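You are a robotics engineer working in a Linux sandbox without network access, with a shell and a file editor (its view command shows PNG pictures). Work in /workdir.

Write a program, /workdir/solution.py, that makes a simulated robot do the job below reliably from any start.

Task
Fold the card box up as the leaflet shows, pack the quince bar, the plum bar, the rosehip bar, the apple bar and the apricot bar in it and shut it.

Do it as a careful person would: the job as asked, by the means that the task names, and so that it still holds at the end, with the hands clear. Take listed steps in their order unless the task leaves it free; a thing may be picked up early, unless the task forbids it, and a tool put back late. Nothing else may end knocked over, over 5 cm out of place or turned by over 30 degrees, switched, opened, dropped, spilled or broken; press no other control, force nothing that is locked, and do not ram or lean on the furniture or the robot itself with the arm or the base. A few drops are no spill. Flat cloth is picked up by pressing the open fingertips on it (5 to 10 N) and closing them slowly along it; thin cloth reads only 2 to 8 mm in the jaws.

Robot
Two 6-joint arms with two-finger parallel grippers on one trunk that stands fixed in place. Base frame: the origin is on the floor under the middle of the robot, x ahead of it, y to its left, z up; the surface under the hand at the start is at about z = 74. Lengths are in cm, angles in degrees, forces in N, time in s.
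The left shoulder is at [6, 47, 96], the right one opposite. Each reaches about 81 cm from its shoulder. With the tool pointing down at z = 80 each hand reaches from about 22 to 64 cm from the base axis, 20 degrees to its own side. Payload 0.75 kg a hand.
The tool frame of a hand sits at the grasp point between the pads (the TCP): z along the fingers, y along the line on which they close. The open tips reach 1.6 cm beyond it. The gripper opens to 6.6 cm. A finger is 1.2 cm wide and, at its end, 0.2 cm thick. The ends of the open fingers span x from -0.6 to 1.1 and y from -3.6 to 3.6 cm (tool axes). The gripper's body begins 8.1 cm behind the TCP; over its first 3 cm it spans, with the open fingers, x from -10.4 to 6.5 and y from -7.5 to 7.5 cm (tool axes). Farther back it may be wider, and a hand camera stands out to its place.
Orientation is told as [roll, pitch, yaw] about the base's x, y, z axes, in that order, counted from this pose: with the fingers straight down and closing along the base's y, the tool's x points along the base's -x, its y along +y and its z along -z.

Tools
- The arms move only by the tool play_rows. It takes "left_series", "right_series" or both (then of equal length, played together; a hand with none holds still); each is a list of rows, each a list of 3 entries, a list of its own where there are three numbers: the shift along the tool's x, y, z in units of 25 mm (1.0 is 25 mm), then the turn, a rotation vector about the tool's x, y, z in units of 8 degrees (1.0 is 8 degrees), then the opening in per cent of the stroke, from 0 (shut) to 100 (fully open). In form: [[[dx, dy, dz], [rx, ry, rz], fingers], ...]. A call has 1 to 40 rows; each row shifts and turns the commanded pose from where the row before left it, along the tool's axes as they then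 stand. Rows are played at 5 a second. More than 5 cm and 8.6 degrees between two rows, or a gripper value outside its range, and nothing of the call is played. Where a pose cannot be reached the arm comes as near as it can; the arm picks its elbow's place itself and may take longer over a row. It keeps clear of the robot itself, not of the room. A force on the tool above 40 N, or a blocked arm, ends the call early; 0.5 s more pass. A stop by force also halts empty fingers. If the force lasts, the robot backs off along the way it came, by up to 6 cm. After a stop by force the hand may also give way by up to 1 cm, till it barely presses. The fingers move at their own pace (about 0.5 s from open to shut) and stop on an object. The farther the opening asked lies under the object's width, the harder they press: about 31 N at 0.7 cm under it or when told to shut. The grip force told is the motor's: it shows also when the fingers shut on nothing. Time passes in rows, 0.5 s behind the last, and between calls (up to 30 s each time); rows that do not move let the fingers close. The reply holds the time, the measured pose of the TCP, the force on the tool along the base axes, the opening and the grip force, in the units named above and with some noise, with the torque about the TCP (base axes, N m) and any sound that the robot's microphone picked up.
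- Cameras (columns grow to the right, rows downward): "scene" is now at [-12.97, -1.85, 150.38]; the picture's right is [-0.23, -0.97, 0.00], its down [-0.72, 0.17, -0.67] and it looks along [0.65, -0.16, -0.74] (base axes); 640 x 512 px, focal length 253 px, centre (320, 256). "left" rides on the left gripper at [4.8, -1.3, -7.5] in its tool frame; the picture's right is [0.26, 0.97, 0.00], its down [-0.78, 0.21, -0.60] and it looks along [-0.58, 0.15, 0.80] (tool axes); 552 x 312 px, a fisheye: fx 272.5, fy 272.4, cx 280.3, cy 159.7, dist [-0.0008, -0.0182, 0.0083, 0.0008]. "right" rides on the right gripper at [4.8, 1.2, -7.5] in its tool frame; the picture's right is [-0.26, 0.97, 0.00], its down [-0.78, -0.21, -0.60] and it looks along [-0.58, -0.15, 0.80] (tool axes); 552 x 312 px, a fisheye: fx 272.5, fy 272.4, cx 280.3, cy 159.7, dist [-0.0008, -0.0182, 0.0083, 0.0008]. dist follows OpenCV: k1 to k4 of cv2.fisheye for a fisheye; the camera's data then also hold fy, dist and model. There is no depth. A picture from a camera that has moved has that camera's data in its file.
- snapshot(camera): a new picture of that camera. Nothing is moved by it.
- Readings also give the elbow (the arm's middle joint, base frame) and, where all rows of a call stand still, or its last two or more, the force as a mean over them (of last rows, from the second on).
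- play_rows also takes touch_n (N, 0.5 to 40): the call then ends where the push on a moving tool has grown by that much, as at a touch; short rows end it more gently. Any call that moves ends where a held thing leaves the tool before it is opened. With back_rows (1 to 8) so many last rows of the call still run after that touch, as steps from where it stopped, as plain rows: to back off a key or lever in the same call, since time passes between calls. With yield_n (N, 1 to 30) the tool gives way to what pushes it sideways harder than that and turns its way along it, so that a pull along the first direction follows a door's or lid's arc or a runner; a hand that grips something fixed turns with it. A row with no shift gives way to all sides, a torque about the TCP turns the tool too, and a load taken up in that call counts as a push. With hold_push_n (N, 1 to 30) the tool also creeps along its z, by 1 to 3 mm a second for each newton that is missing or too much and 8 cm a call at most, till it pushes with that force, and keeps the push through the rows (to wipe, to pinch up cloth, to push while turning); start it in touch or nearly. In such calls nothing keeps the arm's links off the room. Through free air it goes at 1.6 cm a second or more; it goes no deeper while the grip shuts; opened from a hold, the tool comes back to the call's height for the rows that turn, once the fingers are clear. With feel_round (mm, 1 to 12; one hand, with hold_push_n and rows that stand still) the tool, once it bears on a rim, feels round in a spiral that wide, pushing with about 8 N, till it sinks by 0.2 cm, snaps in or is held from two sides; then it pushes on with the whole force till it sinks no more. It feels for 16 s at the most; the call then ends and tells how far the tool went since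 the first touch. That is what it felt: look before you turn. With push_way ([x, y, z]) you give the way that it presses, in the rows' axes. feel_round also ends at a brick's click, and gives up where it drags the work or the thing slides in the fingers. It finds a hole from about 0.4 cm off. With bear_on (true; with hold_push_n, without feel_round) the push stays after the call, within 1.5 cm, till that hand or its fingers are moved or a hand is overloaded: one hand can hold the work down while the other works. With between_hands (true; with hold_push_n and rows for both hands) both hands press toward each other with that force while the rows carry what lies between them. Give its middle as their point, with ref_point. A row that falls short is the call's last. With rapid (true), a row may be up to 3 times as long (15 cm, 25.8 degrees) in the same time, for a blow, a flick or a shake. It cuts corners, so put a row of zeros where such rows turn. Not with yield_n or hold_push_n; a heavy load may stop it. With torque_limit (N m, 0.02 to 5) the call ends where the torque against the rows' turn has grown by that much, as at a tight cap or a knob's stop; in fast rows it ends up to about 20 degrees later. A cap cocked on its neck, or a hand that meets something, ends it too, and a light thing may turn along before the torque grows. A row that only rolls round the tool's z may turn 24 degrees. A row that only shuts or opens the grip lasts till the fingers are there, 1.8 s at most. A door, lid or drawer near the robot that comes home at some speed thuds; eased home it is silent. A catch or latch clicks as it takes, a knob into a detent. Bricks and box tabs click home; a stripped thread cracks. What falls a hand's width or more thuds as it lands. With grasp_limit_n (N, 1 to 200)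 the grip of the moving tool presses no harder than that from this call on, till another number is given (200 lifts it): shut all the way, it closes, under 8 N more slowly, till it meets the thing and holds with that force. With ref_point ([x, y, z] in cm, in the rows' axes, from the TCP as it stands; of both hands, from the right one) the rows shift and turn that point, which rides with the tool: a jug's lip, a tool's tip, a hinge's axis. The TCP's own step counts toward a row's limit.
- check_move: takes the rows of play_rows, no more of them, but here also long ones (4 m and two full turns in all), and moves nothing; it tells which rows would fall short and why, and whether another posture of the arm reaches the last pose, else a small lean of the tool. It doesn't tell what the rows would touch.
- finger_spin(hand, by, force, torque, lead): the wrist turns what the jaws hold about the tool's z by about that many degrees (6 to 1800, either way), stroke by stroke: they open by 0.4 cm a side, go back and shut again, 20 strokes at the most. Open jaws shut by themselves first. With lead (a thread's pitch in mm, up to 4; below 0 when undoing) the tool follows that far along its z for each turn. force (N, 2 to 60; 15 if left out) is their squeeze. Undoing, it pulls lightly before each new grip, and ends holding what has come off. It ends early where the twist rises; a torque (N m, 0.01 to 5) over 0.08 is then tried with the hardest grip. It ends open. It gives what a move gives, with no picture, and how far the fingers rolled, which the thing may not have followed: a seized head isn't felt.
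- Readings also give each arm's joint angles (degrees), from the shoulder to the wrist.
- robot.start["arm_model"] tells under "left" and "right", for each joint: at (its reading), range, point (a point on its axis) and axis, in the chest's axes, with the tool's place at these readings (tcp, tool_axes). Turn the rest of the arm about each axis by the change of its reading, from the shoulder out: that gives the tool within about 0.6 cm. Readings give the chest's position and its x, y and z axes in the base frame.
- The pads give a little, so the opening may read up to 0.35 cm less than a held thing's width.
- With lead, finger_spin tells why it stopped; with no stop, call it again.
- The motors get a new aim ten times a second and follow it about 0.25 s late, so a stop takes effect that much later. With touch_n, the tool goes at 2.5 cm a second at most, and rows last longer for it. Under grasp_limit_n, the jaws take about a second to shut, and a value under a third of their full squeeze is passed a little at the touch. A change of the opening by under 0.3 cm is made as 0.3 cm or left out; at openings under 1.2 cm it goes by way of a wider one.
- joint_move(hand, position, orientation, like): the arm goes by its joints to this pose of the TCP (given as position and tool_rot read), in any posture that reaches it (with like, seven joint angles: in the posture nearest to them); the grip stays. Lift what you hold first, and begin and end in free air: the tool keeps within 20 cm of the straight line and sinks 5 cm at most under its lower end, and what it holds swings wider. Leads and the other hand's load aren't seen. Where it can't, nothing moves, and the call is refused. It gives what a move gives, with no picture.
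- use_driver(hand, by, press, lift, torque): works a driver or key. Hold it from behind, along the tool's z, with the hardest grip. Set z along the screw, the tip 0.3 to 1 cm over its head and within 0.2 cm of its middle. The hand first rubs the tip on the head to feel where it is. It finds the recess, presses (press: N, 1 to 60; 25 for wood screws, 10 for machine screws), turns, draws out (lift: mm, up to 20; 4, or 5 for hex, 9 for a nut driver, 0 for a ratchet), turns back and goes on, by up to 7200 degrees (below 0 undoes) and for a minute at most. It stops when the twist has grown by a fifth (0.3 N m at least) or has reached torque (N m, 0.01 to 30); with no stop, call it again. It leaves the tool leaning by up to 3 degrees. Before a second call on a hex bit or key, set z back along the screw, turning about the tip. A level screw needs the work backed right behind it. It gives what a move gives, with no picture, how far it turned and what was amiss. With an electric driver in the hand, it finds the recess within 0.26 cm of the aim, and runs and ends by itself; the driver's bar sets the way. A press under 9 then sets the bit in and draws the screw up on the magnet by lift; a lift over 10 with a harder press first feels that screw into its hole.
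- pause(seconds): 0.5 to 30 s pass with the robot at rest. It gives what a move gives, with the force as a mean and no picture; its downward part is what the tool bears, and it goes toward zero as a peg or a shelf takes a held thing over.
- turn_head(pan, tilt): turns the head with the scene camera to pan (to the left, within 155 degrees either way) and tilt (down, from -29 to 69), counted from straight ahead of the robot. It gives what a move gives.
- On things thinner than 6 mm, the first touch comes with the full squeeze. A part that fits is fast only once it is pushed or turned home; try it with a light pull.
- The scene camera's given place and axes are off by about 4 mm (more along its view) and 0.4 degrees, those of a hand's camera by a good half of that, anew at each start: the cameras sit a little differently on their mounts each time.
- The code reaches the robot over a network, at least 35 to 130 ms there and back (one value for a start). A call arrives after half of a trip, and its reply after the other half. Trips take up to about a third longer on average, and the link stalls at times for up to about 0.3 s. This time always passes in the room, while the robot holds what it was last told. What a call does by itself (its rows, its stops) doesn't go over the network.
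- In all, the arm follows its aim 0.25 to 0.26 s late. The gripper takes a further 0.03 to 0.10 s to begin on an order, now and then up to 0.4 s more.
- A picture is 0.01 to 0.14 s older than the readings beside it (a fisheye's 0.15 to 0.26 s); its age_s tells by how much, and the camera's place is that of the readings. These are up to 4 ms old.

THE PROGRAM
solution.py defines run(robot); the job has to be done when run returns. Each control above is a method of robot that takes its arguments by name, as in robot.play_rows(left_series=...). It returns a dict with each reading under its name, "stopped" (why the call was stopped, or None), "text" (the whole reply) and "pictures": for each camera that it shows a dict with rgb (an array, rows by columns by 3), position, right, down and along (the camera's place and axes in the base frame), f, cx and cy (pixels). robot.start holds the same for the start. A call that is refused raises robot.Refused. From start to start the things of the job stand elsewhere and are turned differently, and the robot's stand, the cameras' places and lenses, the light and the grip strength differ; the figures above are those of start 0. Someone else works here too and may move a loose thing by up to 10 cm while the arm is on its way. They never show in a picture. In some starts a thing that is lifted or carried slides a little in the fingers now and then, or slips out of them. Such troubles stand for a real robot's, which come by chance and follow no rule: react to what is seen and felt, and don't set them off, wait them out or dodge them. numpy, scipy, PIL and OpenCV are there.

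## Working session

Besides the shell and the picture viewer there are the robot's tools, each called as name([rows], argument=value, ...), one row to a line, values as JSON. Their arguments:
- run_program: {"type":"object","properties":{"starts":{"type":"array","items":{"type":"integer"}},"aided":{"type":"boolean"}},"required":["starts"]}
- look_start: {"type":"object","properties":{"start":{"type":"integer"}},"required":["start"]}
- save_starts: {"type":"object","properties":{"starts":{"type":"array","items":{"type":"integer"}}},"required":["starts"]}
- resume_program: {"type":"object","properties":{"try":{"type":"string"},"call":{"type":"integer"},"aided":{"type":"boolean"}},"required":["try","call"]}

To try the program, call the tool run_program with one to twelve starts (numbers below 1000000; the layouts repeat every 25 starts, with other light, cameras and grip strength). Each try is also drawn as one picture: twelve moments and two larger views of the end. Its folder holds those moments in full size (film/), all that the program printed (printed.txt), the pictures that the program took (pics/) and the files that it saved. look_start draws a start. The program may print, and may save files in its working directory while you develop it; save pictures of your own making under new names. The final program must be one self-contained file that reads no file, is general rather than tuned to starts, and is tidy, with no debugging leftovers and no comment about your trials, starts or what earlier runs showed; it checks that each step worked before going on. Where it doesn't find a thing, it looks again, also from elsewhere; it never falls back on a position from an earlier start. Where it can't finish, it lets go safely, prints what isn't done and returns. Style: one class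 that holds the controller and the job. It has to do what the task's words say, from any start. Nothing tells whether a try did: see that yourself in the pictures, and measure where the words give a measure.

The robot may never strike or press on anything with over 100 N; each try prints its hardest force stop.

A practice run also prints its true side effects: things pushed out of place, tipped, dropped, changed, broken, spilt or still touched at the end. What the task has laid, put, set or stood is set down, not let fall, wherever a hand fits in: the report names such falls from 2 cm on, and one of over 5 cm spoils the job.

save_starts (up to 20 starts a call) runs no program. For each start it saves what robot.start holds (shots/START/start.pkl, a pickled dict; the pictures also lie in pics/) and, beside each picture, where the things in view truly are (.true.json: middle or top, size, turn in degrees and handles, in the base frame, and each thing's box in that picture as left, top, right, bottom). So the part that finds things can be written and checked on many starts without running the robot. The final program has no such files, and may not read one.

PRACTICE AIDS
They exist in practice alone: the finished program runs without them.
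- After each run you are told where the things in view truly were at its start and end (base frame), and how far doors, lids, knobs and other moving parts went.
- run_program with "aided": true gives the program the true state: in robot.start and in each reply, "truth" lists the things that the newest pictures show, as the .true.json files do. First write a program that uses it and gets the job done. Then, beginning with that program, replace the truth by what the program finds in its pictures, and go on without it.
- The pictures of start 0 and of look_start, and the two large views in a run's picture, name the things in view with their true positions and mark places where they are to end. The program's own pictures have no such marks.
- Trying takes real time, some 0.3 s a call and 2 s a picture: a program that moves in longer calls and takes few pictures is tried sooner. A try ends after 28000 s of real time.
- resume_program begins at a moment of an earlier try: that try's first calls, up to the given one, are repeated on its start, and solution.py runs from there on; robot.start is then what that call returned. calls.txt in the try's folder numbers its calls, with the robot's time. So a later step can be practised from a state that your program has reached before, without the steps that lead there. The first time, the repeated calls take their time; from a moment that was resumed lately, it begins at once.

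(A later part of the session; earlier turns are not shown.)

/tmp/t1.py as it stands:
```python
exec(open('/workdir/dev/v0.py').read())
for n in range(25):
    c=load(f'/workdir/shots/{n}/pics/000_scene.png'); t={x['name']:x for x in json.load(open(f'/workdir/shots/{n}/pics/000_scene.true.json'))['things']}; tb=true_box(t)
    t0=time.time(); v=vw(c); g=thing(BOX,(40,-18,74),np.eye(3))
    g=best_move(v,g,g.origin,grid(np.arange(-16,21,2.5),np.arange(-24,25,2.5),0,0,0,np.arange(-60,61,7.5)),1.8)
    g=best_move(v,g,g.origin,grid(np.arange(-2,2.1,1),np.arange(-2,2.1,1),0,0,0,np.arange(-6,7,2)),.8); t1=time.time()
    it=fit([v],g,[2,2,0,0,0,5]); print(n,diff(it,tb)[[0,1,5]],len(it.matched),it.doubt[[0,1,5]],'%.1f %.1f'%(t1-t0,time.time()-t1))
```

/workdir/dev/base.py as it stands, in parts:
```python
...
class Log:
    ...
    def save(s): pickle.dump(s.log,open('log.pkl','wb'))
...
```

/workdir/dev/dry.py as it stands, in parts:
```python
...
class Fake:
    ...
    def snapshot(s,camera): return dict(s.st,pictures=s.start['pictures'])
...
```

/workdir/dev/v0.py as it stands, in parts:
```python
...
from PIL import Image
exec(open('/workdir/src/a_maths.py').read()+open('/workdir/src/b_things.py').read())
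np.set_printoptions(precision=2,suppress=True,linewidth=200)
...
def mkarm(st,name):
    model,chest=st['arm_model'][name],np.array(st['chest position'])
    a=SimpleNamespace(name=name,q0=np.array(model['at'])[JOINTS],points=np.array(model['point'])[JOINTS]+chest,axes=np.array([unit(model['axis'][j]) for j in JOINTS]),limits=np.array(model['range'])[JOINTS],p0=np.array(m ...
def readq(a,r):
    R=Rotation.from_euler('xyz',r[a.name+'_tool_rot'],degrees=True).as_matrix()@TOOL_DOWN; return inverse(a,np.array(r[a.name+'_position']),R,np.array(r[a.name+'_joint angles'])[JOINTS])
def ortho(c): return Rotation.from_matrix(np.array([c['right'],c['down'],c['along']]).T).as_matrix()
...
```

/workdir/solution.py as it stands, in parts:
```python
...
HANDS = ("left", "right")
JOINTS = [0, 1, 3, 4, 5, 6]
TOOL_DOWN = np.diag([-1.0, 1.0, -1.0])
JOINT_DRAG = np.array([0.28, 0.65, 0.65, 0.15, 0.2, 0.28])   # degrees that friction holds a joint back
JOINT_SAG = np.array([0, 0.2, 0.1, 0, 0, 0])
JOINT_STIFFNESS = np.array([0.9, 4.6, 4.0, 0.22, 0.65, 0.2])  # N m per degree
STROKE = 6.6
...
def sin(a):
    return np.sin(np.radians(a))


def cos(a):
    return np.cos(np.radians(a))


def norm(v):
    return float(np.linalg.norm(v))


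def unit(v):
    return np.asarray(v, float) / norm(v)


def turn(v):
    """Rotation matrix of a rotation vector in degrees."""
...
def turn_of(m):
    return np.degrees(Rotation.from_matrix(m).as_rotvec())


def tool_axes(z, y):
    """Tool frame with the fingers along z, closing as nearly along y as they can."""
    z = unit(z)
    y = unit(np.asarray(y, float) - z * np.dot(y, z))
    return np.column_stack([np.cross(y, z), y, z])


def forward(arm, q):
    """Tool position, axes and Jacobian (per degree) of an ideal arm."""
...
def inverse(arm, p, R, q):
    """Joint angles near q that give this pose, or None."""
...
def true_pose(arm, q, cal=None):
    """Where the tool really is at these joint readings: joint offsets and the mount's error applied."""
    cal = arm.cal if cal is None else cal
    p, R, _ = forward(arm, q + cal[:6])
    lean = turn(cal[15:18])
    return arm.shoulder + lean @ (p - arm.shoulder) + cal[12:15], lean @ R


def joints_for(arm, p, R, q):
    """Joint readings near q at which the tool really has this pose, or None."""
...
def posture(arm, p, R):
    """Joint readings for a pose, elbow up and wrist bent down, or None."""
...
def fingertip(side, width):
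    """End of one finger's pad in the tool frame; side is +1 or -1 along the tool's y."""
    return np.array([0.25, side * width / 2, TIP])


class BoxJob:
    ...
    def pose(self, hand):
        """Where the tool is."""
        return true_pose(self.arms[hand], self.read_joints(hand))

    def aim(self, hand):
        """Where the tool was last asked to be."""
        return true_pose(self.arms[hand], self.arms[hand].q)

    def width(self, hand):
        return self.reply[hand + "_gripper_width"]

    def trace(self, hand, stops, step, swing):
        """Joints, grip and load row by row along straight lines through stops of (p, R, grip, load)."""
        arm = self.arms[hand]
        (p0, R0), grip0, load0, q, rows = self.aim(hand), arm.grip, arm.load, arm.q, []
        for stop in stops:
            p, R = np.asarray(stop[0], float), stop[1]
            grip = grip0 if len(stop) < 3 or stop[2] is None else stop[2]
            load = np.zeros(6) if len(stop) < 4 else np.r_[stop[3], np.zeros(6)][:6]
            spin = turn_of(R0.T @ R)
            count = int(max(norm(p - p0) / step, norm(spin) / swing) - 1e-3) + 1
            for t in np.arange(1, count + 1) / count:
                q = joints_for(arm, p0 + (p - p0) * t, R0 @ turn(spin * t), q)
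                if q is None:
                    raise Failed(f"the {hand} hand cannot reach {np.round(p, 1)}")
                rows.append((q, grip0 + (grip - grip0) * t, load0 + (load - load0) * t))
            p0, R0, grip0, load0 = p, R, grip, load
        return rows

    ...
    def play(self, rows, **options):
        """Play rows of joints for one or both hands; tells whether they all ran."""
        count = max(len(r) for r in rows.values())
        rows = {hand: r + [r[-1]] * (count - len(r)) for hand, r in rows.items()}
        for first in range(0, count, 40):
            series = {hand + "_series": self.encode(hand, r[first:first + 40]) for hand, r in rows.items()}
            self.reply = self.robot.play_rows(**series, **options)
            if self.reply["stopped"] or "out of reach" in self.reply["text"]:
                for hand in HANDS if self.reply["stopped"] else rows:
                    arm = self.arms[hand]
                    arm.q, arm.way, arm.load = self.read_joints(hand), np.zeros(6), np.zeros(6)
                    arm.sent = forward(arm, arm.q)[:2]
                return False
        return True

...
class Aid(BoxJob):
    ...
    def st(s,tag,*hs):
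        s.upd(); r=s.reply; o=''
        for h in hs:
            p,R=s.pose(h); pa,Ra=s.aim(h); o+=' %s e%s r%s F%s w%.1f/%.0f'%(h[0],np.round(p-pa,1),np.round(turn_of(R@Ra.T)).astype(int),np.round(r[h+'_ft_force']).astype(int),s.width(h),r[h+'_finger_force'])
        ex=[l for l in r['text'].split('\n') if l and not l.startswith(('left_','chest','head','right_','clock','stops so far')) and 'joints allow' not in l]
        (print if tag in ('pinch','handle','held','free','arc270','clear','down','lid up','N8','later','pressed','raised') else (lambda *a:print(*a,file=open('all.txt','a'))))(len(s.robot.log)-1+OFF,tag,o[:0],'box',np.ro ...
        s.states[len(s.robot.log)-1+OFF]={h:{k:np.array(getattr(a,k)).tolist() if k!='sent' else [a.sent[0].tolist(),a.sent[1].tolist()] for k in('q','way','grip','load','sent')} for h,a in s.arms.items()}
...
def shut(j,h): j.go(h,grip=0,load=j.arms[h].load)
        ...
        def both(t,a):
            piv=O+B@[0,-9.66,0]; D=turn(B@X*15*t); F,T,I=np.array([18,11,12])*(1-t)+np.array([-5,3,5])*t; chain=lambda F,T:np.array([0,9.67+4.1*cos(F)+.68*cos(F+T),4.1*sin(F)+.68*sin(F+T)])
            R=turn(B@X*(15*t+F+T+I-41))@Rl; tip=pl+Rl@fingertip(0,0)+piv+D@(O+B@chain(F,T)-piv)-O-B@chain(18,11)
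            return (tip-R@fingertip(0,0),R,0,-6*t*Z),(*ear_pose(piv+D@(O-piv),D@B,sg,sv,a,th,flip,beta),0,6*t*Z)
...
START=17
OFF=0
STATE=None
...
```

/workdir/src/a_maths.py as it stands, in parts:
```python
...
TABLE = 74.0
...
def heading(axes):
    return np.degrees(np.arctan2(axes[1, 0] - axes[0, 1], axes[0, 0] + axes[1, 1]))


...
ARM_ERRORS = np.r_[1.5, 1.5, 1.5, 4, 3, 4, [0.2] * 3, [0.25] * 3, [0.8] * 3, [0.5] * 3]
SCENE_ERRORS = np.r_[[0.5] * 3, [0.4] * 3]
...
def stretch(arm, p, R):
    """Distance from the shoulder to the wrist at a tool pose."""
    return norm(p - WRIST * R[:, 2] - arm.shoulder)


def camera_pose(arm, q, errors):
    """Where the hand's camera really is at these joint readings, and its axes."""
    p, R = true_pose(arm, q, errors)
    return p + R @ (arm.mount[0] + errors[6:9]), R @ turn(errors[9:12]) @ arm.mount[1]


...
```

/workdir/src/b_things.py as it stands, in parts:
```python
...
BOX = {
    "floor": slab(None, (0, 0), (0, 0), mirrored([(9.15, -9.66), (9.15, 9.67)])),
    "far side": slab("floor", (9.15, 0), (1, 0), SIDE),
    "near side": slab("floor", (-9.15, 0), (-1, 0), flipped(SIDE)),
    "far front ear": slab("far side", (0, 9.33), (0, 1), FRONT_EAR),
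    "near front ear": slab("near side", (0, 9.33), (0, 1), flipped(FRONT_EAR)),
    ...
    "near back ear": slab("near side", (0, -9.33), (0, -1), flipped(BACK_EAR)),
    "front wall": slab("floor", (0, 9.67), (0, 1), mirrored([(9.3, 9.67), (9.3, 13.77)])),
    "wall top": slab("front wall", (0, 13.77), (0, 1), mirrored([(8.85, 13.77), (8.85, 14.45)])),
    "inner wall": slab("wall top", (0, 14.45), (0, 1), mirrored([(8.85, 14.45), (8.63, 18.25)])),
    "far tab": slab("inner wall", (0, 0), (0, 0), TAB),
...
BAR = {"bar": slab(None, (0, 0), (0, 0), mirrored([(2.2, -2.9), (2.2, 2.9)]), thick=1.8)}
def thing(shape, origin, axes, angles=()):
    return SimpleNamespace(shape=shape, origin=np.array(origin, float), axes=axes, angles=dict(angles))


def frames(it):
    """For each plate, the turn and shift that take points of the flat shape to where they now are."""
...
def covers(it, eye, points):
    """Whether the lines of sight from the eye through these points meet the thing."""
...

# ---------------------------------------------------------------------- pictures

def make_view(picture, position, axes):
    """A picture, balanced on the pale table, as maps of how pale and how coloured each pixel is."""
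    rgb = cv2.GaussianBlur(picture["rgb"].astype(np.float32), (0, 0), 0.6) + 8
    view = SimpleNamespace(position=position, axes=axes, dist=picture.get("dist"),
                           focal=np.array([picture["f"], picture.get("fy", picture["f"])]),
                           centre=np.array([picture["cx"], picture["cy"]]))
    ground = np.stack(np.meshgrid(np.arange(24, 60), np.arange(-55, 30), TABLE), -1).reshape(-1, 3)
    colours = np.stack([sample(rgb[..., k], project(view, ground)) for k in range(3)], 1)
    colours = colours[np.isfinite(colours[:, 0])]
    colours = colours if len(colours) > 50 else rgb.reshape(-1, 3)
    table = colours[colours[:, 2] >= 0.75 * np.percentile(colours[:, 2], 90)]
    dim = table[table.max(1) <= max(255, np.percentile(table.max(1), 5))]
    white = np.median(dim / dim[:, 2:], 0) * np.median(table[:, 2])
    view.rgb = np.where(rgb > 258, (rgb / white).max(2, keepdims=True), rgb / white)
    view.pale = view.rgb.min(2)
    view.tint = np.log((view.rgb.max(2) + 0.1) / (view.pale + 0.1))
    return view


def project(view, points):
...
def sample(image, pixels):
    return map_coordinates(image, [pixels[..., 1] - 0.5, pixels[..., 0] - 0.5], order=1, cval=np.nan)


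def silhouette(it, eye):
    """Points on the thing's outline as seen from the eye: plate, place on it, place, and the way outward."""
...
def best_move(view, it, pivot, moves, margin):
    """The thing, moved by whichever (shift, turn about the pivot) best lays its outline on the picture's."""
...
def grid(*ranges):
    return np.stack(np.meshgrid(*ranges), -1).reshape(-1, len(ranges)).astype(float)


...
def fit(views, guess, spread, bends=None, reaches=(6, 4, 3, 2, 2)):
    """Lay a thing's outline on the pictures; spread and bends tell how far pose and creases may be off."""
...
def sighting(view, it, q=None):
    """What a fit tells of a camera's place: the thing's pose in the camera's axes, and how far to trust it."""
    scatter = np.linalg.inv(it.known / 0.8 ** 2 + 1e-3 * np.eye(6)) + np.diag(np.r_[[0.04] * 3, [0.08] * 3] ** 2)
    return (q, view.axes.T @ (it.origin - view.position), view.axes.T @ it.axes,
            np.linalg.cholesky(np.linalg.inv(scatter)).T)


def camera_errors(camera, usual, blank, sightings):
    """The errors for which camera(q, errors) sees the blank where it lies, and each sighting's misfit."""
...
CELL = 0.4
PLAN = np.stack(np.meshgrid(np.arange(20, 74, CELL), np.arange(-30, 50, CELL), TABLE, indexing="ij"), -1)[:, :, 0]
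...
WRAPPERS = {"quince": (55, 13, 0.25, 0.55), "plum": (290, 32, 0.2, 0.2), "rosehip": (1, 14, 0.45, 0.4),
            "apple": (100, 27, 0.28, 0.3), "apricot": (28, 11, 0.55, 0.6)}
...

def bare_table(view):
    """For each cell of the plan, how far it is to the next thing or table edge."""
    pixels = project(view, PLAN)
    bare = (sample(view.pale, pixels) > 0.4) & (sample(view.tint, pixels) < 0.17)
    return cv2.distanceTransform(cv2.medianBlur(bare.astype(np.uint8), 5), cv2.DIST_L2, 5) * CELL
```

View /tmp/a.png

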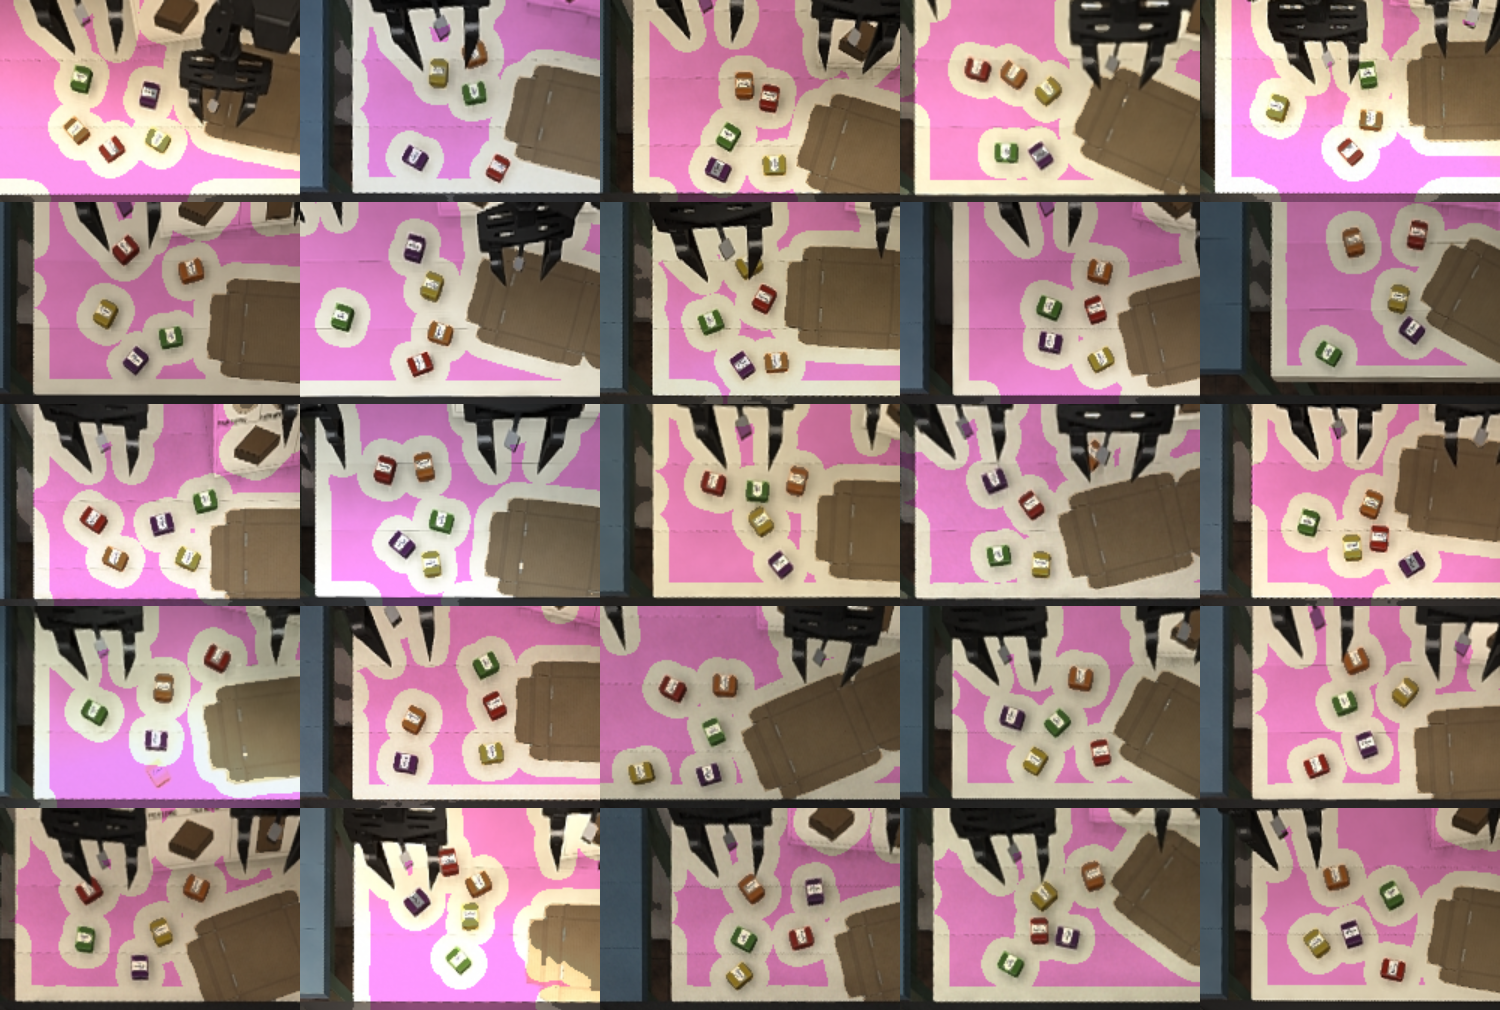

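```bash
cd /workdir; python3 - <<'E'
s=open('src/b_things.py').read()
a=s.index("    view.rgb = np.where(rgb > 258"); b=s.index("    view.pale = view.rgb.min(2)")
s=s[:a]+'''    weight = (rgb / white).min(2, keepdims=True) ** 12
    glare = cv2.GaussianBlur(np.dstack([rgb * weight, weight])[::4, ::4], (0, 0), 4)
    glare = cv2.resize(glare, rgb.shape[1::-1])
    view.rgb = rgb * (glare[..., 3:] + 0.1) / (glare[..., :3] + 0.1 * white)
'''+s[b:]
open('src/b_things.py','w').write(s)
E
python3 /tmp/t5.py && python3 /tmp/t1.py | awk '{printf "%s ", $0; if(NR%3==0) print ""}' | sed -E 's/\[0\.0[0-9 .]*\] 0\.[0-9] 0\.[0-9]//g'; python3 -c "
from PIL import Image
im=Image.open('/tmp/a.png'); w,h=300,202; o=Image.new('RGB',(w*5,h))
for i,n in enumerate((0,4,11,15,21)): o.paste(im.crop((n%5*w,n//5*h,n%5*w+w,n//5*h+h)),(i*w,0))
o.save('/tmp/a.png')"
```

```text
4 [ 0.29  0.08  0.12 -0.22 -0.11 -0.07]  plum:None 0.3
13 [-0.05  0.06 -0.11 -0.03  0.43  0.15]  apricot:[-0.22  0.18] -9 0.36 0.3
23 [ 0.17 -0.02  0.28  0.01  0.2  -0.21]  quince:[-0.03 -0.03] 10 0.79 0.3
[ 0.14 -0.12  0.03] [[0.14 0.12 0.91]
 [0.25 0.26 2.54]]
0 [-0.95  0.15 -0.13] 238  1 [0.08 0.42 0.08] 313  2 [-0.42  0.37 -0.24] 198  
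3 [-0.84 -0.08 -0.22] 246  4 [-0.64  0.41 -0.07] 310  5 [-0.31  0.06  0.23] 358  
6 [0.21 0.84 0.2 ] 291  7 [ 0.11 -0.34  0.22] 364  8 [-0.13  0.33 -0.13] 326  
9 [ 0.41 -0.03  0.37] 261  10 [-0.01 -0.55 -0.62] 220  11 [-0.33 -0.12  0.25] 196  
12 [-0.92  0.03 -0.35] 299  13 [ 0.79 -0.55 -0.22] 313  14 [-0.16  0.65  0.21] 310  
15 [-1.41  0.47 -0.76] 270  16 [-0.18 -0.56 -0.  ] 325  17 [-0.65  0.55  0.05] 300  
18 [-0.61  0.07  0.36] 228  19 [-0.74 -0.3   0.06] 247  20 [ 0.3  -0.08 -0.27] 282  
21 [-0.42  0.29  0.05] 186  22 [-0.26 -0.13 -0.24] 287  23 [-0.04  0.31  0.12] 312  
24 [0.36 0.92 0.69] 319  
```

View /tmp/a.png

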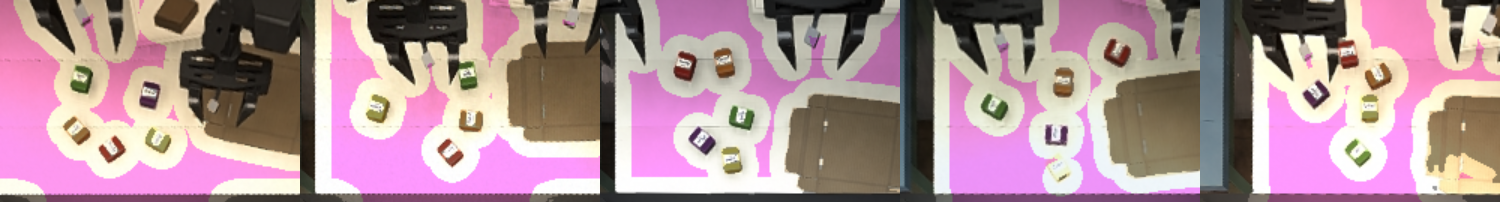

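```bash
cd /workdir; python3 - <<'E'
s=open('src/b_things.py').read()
s=s.replace('''def bare_table(view):''','''def bare_table(view, box):''').replace('''(sample(view.tint, pixels) < 0.17)
''','''(sample(view.tint, pixels) < 0.17)
    bare[bare] = ~covers(box, view.position, PLAN[bare])
''')
s+='''def bar_grasp(bar, lead, tilt):
    """Tool pose on a bar; the fingers lean by tilt along the level way that is turned by lead from its length."""
    way = turn(Z * (heading(bar.axes) + lead)) @ Y
    R = tool_axes(way * sin(tilt) - Z * cos(tilt), np.cross(Z, way))
    return bar.origin + Z * (0.45 + 0.6 * sin(tilt)) + way * 0.5 * sin(tilt) - R @ fingertip(), R


def pinch_pose(box, crease, out, fold, reach, lean, flip, width=0.3):
    """Tool pose on a plate that stands at the angle fold, the tips reach from its crease; opens outward."""
    along = box.axes @ (out * cos(fold) + Z * sin(fold))
    face = box.axes @ (Z * cos(fold) - out * sin(fold))
    R = tool_axes(-along * cos(lean) + box.axes @ np.cross(out, Z) * sin(lean), face * flip)
    return at(box, crease) + along * reach + face * 0.15 - R @ fingertip(flip, width), R


def at(it, *place):
    return it.origin + it.axes @ np.hstack(place)


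def swung(pose, pivot, rotation):
    """A position and axes, turned about a pivot."""
    return pivot + rotation @ (pose[0] - pivot), rotation @ pose[1]


def wall_chain(front, top):
    """Where the inner wall's crease lies, seen from the front wall's crease."""
    return np.array([0, 4.1 * cos(front) + 0.68 * cos(front + top), 4.1 * sin(front) + 0.68 * sin(front + top)])


'''
open('src/b_things.py','w').write(s)
E
cat > src/c_arms.py <<'E'
# ---------------------------------------------------------------------- the job

REST = {"left": np.array([30.0, 38, 98]), "right": np.array([32.0, -42, 98])}
# tool poses (x, y, z, roll, pitch, yaw) from which a hand looks at the flat blank to learn its errors
VIEWPOINTS = {
    "left": [(27, 13, 90, -20, -30, -50), (32, 12, 89, -30, 5, -80), (41, 14, 87, -55, -35, -30),
             (36, 12, 94, -5, -35, -140), (34, -2, 93, 55, 0, -95), (39, -9, 86, -10, 50, 140),
             (38, -7, 89, -25, 45, 45)],
    "right": [(30, -38, 93, 20, 0, -5), (43, -41, 85, 30, -30, 65), (44, -25, 94, 60, 20, -130),
              (30, -11, 94, 40, 30, -130), (32, -19, 89, -45, 25, 20), (36, -9, 93, -30, 15, -90),
              (44, -42, 96, -45, 35, -140)],
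}
CREASES = [name for name, plate in BOX.items() if norm(plate.axis)]
HANDLE_BENDS = {"front wall": 18, "wall top": 11, "inner wall": 12}
PARK_LINE = 17.0
PACK_TILT = 25
SLOTS = [(0, -0.9), (-5.0, -5.3), (5.0, -5.3), (-5.0, 3.6), (5.0, 3.6)]


class BoxJob:
    """Drives both arms and does the job. A check that fails raises RuntimeError; run() then tries again."""

    def __init__(self, robot):
        self.robot = robot
        self.reply = robot.start
        self.arms = {hand: self.make_arm(hand) for hand in HANDS}
        self.scene_errors = np.zeros(6)
        self.box = thing(BOX, (40, -18, TABLE), np.eye(3))
        self.handle = None
        self.bars = {}
        self.packed = {}
        self.clicks = 0

    def check(self, good, trouble):
        if not good:
            raise RuntimeError(trouble)

    # ------------------------------------------------------------------ arms

    def make_arm(self, hand):
        start = self.robot.start
        model, chest, picture = start["arm_model"][hand], np.array(start["chest position"]), start["pictures"][hand]
        arm = SimpleNamespace(
            q0=np.array(model["at"])[JOINTS], points=np.array(model["point"])[JOINTS] + chest,
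            axes=unit(np.array(model["axis"])[JOINTS]), limits=np.array(model["range"])[JOINTS],
            p0=np.array(model["tcp"]) + chest, R0=Rotation.from_matrix(np.array(model["tool_axes"]).T).as_matrix(),
            errors=np.zeros(18), way=np.zeros(6), grip=100.0, load=np.zeros(3))
        arm.shoulder, arm.q, arm.sent = arm.points[1], arm.q0.copy(), (arm.p0, arm.R0)
        arm.mount = arm.R0.T @ (picture["position"] - arm.p0), arm.R0.T @ camera_axes(picture)
        return arm

    def read_joints(self, hand):
        rough = np.array(self.reply[hand + "_joint angles"])[JOINTS]
        R = Rotation.from_euler("xyz", self.reply[hand + "_tool_rot"], degrees=True).as_matrix() @ TOOL_DOWN
        fine = inverse(self.arms[hand], np.array(self.reply[hand + "_position"]), R, rough)
        return fine if fine is not None and np.abs(fine - rough).max() < 0.5 else rough

    def pose(self, hand):
        """Where the tool is."""
        return true_pose(self.arms[hand], self.read_joints(hand))

    def aim(self, hand):
        """Where the tool was last asked to be."""
        return true_pose(self.arms[hand], self.arms[hand].q)

    def width(self, hand):
        return self.reply[hand + "_gripper_width"]

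    def reaches(self, hand, p, R, most=56.5):
        q = posture(self.arms[hand], p, R) if 26 < stretch(self.arms[hand], p, R) < most else None
        return q is not None and q[4] > 15 and abs(q[5]) < 160

    def trace(self, hand, stops, step, swing):
        """Joints, grip and load row by row along straight lines through stops of (p, R[, grip[, load]])."""
        arm = self.arms[hand]
        (p0, R0), grip0, load0, q, rows = self.aim(hand), arm.grip, arm.load, arm.q, []
        for p, R, *more in stops:
            grip, load = more[0] if more else grip0, more[1] if len(more) > 1 else np.zeros(3)
            spin = turn_of(R0.T @ R)
            count = int(max(norm(p - p0) / step, norm(spin) / swing) - 1e-3) + 1
            for t in np.arange(1, count + 1) / count:
                q = joints_for(arm, p0 + (p - p0) * t, R0 @ turn(spin * t), q)
                self.check(q is not None, f"the {hand} hand cannot reach {np.round(p, 1)}")
                rows.append((q, grip0 + (grip - grip0) * t, load0 + (load - load0) * t))
            p0, R0, grip0, load0 = p, R, grip, load
        return rows

    def encode(self, hand, rows):
        """Rows for play_rows; each leads by what joint friction and the wanted push hold back."""
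        arm, series = self.arms[hand], []
        for q, grip, load in rows:
            arm.way = np.clip(arm.way + (q - arm.q) / 0.06, -1, 1)
            torque = np.degrees(forward(arm, q + arm.errors[:6])[2][:3].T @ load) / 100
            p, R, _ = forward(arm, q + arm.way * JOINT_DRAG - JOINT_SAG + torque / JOINT_STIFFNESS)
            shift, spin = arm.sent[1].T @ (p - arm.sent[0]), turn_of(arm.sent[1].T @ R)
            part = min(1, 4.9 / max(norm(shift), 1e-9), 8.5 / max(norm(spin), 1e-9))
            series.append([list(shift * part / 2.5), list(spin * part / 8), float(np.clip(grip, 0, 100))])
            arm.sent = arm.sent[0] + arm.sent[1] @ shift * part, arm.sent[1] @ turn(spin * part)
            arm.q, arm.grip, arm.load = q, grip, load
        return series

    def play(self, rows, **options):
        """Play rows of joints for one hand or both."""
        count = max(len(r) for r in rows.values())
        rows = {hand: r + [r[-1]] * (count - len(r)) for hand, r in rows.items()}
        for first in range(0, count, 40):
            series = {hand + "_series": self.encode(hand, r[first:first + 40]) for hand, r in rows.items()}
            self.reply = self.robot.play_rows(**series, **options)
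            self.clicks += self.reply["text"].count("click")
            if self.reply["stopped"] or "out of reach" in self.reply["text"]:
                for hand in rows:
                    arm = self.arms[hand]
                    arm.q, arm.way, arm.load = self.read_joints(hand), np.zeros(6), np.zeros(3)
                    arm.sent = forward(arm, arm.q)[:2]
                self.check(False, self.reply["stopped"] or "a hand fell short of its aim")

    def move(self, step=2.0, swing=5.0, **stops):
        self.play({hand: self.trace(hand, hand_stops, step, swing) for hand, hand_stops in stops.items()})

    def grip(self, hand, opening, load=np.zeros(3), **options):
        self.play({hand: [(self.arms[hand].q, opening, load)]}, **options)

    def shift(self, hand, *steps):
        """Move a hand by these steps, one after the other, without turning it."""
        p, R = self.aim(hand)
        self.move(**{hand: [(p + by, R) for by in np.cumsum(steps, 0)]})

    def wait(self, seconds):
        self.reply = self.robot.pause(seconds=seconds)

    def fly(self, **goals):
        """Take hands through free air to (p, R[, grip]): the tip goes straight, the joints choose the turn."""
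        rows = {}
        for hand, (p, R, *grip) in goals.items():
            arm, p0 = self.arms[hand], self.aim(hand)[0]
            goal = posture(arm, p, R)
            self.check(goal is not None, f"the {hand} hand cannot reach {np.round(p, 1)}")
            axes = [true_pose(arm, arm.q + (goal - arm.q) * t)[1] for t in np.linspace(0, 1, 9)]
            spin = sum(norm(turn_of(a.T @ b)) for a, b in zip(axes, axes[1:]))
            count, rows[hand] = int(max(norm(p - p0) / 3, spin / 6.5)) + 1, []
            for t in np.arange(1, count + 1) / count:
                q = arm.q + (goal - arm.q) * t
                straight = joints_for(arm, p0 + (p - p0) * t, true_pose(arm, q)[1], q)
                near = straight is not None and np.abs(straight - q).max() < 30
                rows[hand].append((straight if near else q, grip[0] if grip else arm.grip, np.zeros(3)))
        self.play(rows)

    def rest(self, *hands):
        self.fly(**{hand: (REST[hand], TOOL_DOWN, 100) for hand in hands})

    def outward(self, hand, point, tilt):
        """Tool axes that lean by tilt away from the hand's shoulder."""
        way = unit((point - self.arms[hand].shoulder) * (1, 1, 0))
        return tool_axes(way * sin(tilt) - Z * cos(tilt), np.cross(Z, way))

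    def press(self, hand, point, R, opening, force):
        p = point - R @ fingertip()
        self.fly(**{hand: (p + 8 * Z, R, opening)})
        self.move(1, **{hand: [(p + 0.5 * Z, R), (p, R), (p, R), (p, R, opening, -force * Z)]})

    # ------------------------------------------------------------------ eyes

    def look(self, camera="scene"):
        picture = self.robot.snapshot(camera=camera)["pictures"][camera]
        if camera == "scene":
            return make_view(picture, picture["position"] + self.scene_errors[:3],
                             turn(self.scene_errors[3:]) @ camera_axes(picture))
        arm = self.arms[camera]
        return make_view(picture, *camera_pose(arm, self.read_joints(camera), arm.errors))

    def look_round(self):
        """Views of the table: the head's, and then those of hands that hold nothing."""
        yield self.look()
        for hand, y in (("left", 22), ("left", 4), ("right", -12)):
            if not (hand == "left" and self.handle):
                self.fly(**{hand: (np.array([40.0, y, 104]), turn(-15 * Y) @ TOOL_DOWN, 100)})
                view = self.look(hand)
                self.rest(hand)
                yield view

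    def see_box(self):
        """Find the box, as far as it is folded, lying on the table; gives the view."""
        bends = dict.fromkeys(CREASES, 4)
        for view in self.look_round():
            guess, wanted = self.box, len(silhouette(self.box, view.position)[0])
            near = grid(np.arange(-2, 2.1, 0.8), np.arange(-2, 2.1, 0.8), 0, 0, 0, np.arange(-6, 7, 2))
            wide = grid(np.arange(-18, 19, 2.25), np.arange(-24, 25, 2.4), 0, 0, 0, np.arange(-56, 57, 7))
            fits = []
            for start in (guess, best_move(view, guess, guess.origin, wide, 1.6)):
                start = best_move(view, start, start.origin, near, 0.8)
                fits.append(fit([view], start, (2, 2, 0, 0, 0, 5), bends))
            best = max(fits, key=lambda it: len(it.matched))
            if len(best.matched) > 0.3 * wanted and best.doubt[:2].max() < 0.25:
                self.box = thing(BOX, best.origin, best.axes, guess.angles)
                return view
        self.check(False, "the box is not to be seen")

    def see_tipped(self, expected):
        """The box as it hangs from the left hand, with the bends of its lid."""
        view = self.look()
        moves = grid(*[np.arange(-1.5, 1.6, 0.75)] * 2, 0, 0, 0, (-4, -2, 0, 2, 4))
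        seen = fit([view], best_move(view, expected, expected.origin, moves, 0.8), (0.8, 0.8, 0.8, 3, 3, 3),
                   dict.fromkeys(CREASES, 2))
        self.check(len(seen.matched) > 80, "the box does not hang as it should")
        return seen

    def shows_card(self, view, **angles):
        """Whether there is card beside the folded box where it would be with these other angles."""
        angles = {name.replace("_", " "): angle for name, angle in angles.items()}
        other = frames(thing(BOX, self.box.origin, self.box.axes, {**self.box.angles, **angles}))
        points = np.vstack([(0.7 * BOX[name].points + 0.3 * BOX[name].middle) @ other[name][0].T + other[name][1]
                            for name in angles])
        beside = points[~covers(self.box, view.position, points)]
        return np.sum(sample(view.tint, project(view, beside)) > 0.2) > max(0.6 * len(beside), 0.15 * len(points))

    def see_bars(self):
        """Find the bars that are not yet packed; gives the head's view."""
        self.bars, views = {}, []
        for view in self.look_round():
            views.append(view)
            for name in set(WRAPPERS) - set(self.packed) - set(self.bars):
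                bar = find_bar(view, name, self.box)
                if bar is not None:
                    self.bars[name] = bar
            if len(self.bars) + len(self.packed) == len(WRAPPERS):
                return views[0]
        self.check(False, "a bar is not to be seen")

    def calibrate(self):
        """Learn the errors of the head's camera and of both arms from the flat blank."""
        self.reply = self.robot.turn_head(pan=-8, tilt=50)
        self.rest(*HANDS)
        self.scene_errors = np.zeros(6)
        view = self.see_box()
        blank, loose = self.box, (5, 5, 5, 15, 15, 15)
        self.scene_errors, _ = camera_errors(lambda _, e: (view.position + e[:3], turn(e[3:]) @ view.axes),
                                             SCENE_ERRORS, blank, [sighting(view, fit([view], blank, loose))])
        for hand, arm in self.arms.items():
            arm.errors, sightings, misfits = np.zeros(18), [], []
            for *p, roll, pitch, yaw in VIEWPOINTS[hand]:
                R = Rotation.from_euler("xyz", (roll, pitch, yaw), degrees=True).as_matrix() @ TOOL_DOWN
                self.fly(**{hand: (np.array(p, float), R)})
                self.wait(0.6)
                view = self.look(hand)
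                span = np.linspace(-1, 1, 15) * (11 if len(sightings) < 3 else 4)
                moves = grid(0, 0, 0, span, span, span[1::3])
                moves[:, 3:] = moves[:, 3:] @ view.axes.T
                seen = fit([view], best_move(view, blank, view.position, moves, 0.7), loose, reaches=(14, 10, 6, 4, 3, 2))
                if len(seen.matched) > 60:
                    sightings.append(sighting(view, seen, self.read_joints(hand)))
                    while sightings:
                        arm.errors, misfits = camera_errors(lambda q, e: camera_pose(arm, q, e), ARM_ERRORS, blank, sightings)
                        if misfits.max() < 7:
                            break
                        del sightings[misfits.argmax()]
            self.rest(hand)
            self.check(len(sightings) >= 5, f"the {hand} hand's camera did not make out the blank")
        self.see_box()
        self.check(norm(self.box.origin - blank.origin) < 0.4, "the blank was moved while the hands looked at it")

E
python3 - <<'E'
s=open('/workdir/src/b_things.py').read()
s=s.replace('''def make_view(picture''','''def camera_axes(picture):
    return Rotation.from_matrix(np.column_stack([picture["right"], picture["down"], picture["along"]])).as_matrix()


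def make_view(picture''')
open('/workdir/src/b_things.py','w').write(s)
E
cat > src/d_bars.py <<'E'
    # ------------------------------------------------------------------ bars

    def grasps(self, hand, name, tilts=(PACK_TILT, 35, 45), leads=None):
        """Ways (lead, tilt) for a hand to take a bar, the easiest first."""
        bar, ways = self.bars[name], []
        for lead in leads or (0, 180, 90, 270, 12, -12, 168, 192, 24, -24, 156, 204, 83, 97, 263, 277):
            for tilt in tilts:
                p, R = bar_grasp(bar, lead, tilt)
                tips = [p + R @ fingertip(side, 7.4) for side in (-1, 1)]
                room = min([norm(np.maximum(np.abs(other.axes.T @ (tip - other.origin))[:2] - (2.2, 2.9), 0))
                            for other in self.bars.values() if other is not bar for tip in tips] + [9])
                rear = min((p + R @ (x, y, -9))[0] for x, y in ((7, 0), (-12, 0), (0, 8), (0, -8)))
                cost = abs((lead + 45) % 90 - 45) + 20 * (abs(sin(lead)) > 0.7) + tilt / 2 + 60 * (room < 0.8)
                ways.append((cost + 4 * max(0, stretch(self.arms[hand], p, R) - 54), rear, p, R, lead, tilt))
        for _, rear, p, R, lead, tilt in sorted(ways, key=lambda way: way[0]):
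            if rear > 20 and self.reaches(hand, p, R, 57.5) and self.reaches(hand, p + 5 * Z, R, 57.5):
                yield lead, tilt

    def packing_grasp(self, name):
        return next(self.grasps("left", name, (PACK_TILT,), (0, 180)), None)

    def pick(self, hand, name, lead, tilt):
        """Take a bar, after a look from above it; tells whether it is in the fingers."""
        expected = self.bars[name]
        p, R = bar_grasp(expected, lead, tilt)
        self.fly(**{hand: (p + 5 * Z, R, 100)})
        self.wait(0.6)
        bar = find_bar(self.look(hand), name, self.box)
        if bar is None or norm(bar.origin - expected.origin) > 1:
            return False
        if bar.axes[:, 0] @ expected.axes[:, 0] < 0:
            bar.axes = bar.axes @ turn(180 * Z)
        if bar.axes[:, 0] @ expected.axes[:, 0] < cos(25):
            return False
        p, R = bar_grasp(bar, lead, tilt)
        self.move(1.5, **{hand: [(p + 3 * Z, R), (p, R), (p, R)]})
        if self.pose(hand)[0][2] < p[2] + 0.8:
            self.grip(hand, 0, grasp_limit_n=6)
            if abs(self.width(hand) - (5.7 if abs(sin(lead)) > 0.7 else 4.3)) < 0.7:
                return True
            self.grip(hand, 100)
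        self.shift(hand, 6 * Z)
        return False

    def set_down(self, hand, p, R, height):
        """Carry the bar in the fingers low over the table to a tool pose and let it go there."""
        self.shift(hand, height * Z)
        self.fly(**{hand: (p + height * Z, R)})
        self.check(self.width(hand) > 3.5, "a bar slipped from the fingers")
        self.move(1, **{hand: [(p + Z, R), (p, R), (p, R, 0, -1.5 * Z)]})
        self.grip(hand, min(100, (self.width(hand) + 0.8) / STROKE * 100))
        self.shift(hand, 7 * Z)

    def free_place(self, hand, view, lead, tilt):
        """A tool pose that sets a bar down beside the work, or for the right hand where the left can take it."""
        x, y = PLAN[..., 0], PLAN[..., 1]
        zone = (x > 27) & (x < 53) & ((y > PARK_LINE + 0.5) & (y < 36) if hand == "left" else (y > -8) & (y < 16))
        places = PLAN[zone & (bare_table(view, self.box) > 4.6)]
        cost = places @ (0.25, 1, 0) if hand == "left" else np.linalg.norm(places[:, :2] - (40, 4), axis=1)
        for place in places[np.argsort(cost)][:600:3]:
            away = heading(self.outward(hand, place, 0) @ TOOL_DOWN) - 90
            for way in (180, away, away - 25, away + 25) if hand == "left" else (away, away + 25, away - 25):
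                p, R = bar_grasp(thing(BAR, place, turn(Z * way)), 0, tilt)
                if self.reaches(hand, p, R) and self.reaches(hand, p + 5 * Z, R):
                    return p, R
        self.check(False, "there is no free place for a bar")

    def park(self, names, view):
        """Move one of these bars to where the left hand can pack it, or for a start into its reach."""
        for hand in HANDS:
            for name in sorted(names, key=lambda name: -self.bars[name].origin[1]):
                way = next(self.grasps(hand, name), None)
                if way:
                    goal = self.free_place(hand, view, *way)
                    if self.pick(hand, name, *way):
                        self.set_down(hand, *goal, 3)
                    self.rest(hand)
                    return
        self.check(False, f"the {names[0]} bar is out of reach")

    def clear_work_area(self):
        for _ in range(14):
            view = self.see_bars()
            astray = [name for name, bar in self.bars.items() if bar.origin[1] < PARK_LINE or not self.packing_grasp(name)]
            if not astray:
                return
            self.park(astray, view)
        self.check(False, "bars still lie where the box is to be folded")

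    def pack(self):
        for _ in range(14):
            self.see_box()
            view = self.see_bars()
            if not self.bars:
                return
            ready = [name for name in self.bars if self.packing_grasp(name)]
            if not ready:
                self.park(list(self.bars), view)
                continue
            name = min(ready, key=lambda name: self.bars[name].origin[1])
            slot = next(slot for slot in SLOTS if slot not in self.packed.values())
            if self.pick("left", name, *self.packing_grasp(name)):
                self.set_down("left", *bar_grasp(thing(BAR, at(self.box, slot, 0.3), self.box.axes), 180, PACK_TILT), 5.3)
                self.packed[name] = slot
            self.rest("left")
        self.check(False, "not all bars are in the box")

E
cat > src/e_fold.py <<'E'
    # ------------------------------------------------------------------ holding the box

    def wedge_pose(self, beyond, height, width=STROKE):
        """The left hand's pose with its lower fingertip this far beyond the inner wall's free edge."""
        R = tool_axes(self.box.axes @ (-Y * cos(42) - Z * sin(42)), -Z)
        return at(self.box, 1, 18.25 + beyond, height) - R @ fingertip(1, width), R

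    def draw_near(self):
        """Drag the blank under a fingertip till the left hand reaches its front edge."""
        for _ in range(6):
            edge, yaw = at(self.box, 0, 18.25, 0), heading(self.box.axes)
            if self.reaches("left", *self.wedge_pose(1.5, 6), 56) and edge[0] > 32 and abs(yaw) < 28 and edge[1] > -12:
                return
            goal = thing(BOX, (38, -19, TABLE), turn(-3 * Z))

            def outcome(spot):
                it = self.box
                for left in range(8, 0, -1):
                    arm, step = it.axes @ (spot + 8.5 * Y), (at(goal, spot) - at(it, spot)) / left
                    spin = turn(np.degrees(np.cross(arm, step)) / (arm @ arm + 14.5 ** 2))
                    it = thing(BOX, *swung((it.origin + step, it.axes), at(it, spot) + step, spin))
                return abs(heading(it.axes) + 3)

            spots = [spot for spot in grid((-5, 0, 5), np.arange(-21, 8, 3.5), 0) if not -15 < spot[1] < -8.5]
            spots = [spot for spot in spots if all(
                self.reaches("right", at(it, spot), self.outward("right", at(it, spot), 20), 55) for it in (self.box, goal))]
            self.check(spots, "the blank is out of reach")
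            spot = min(spots, key=outcome)
            a, b = at(self.box, spot + 0.3 * Z), at(goal, spot + 0.3 * Z)
            self.press("right", a, self.outward("right", a, 20), 0, 10)
            R = self.outward("right", b, 20)
            push = -10 * Z + 4 * unit(b - a)
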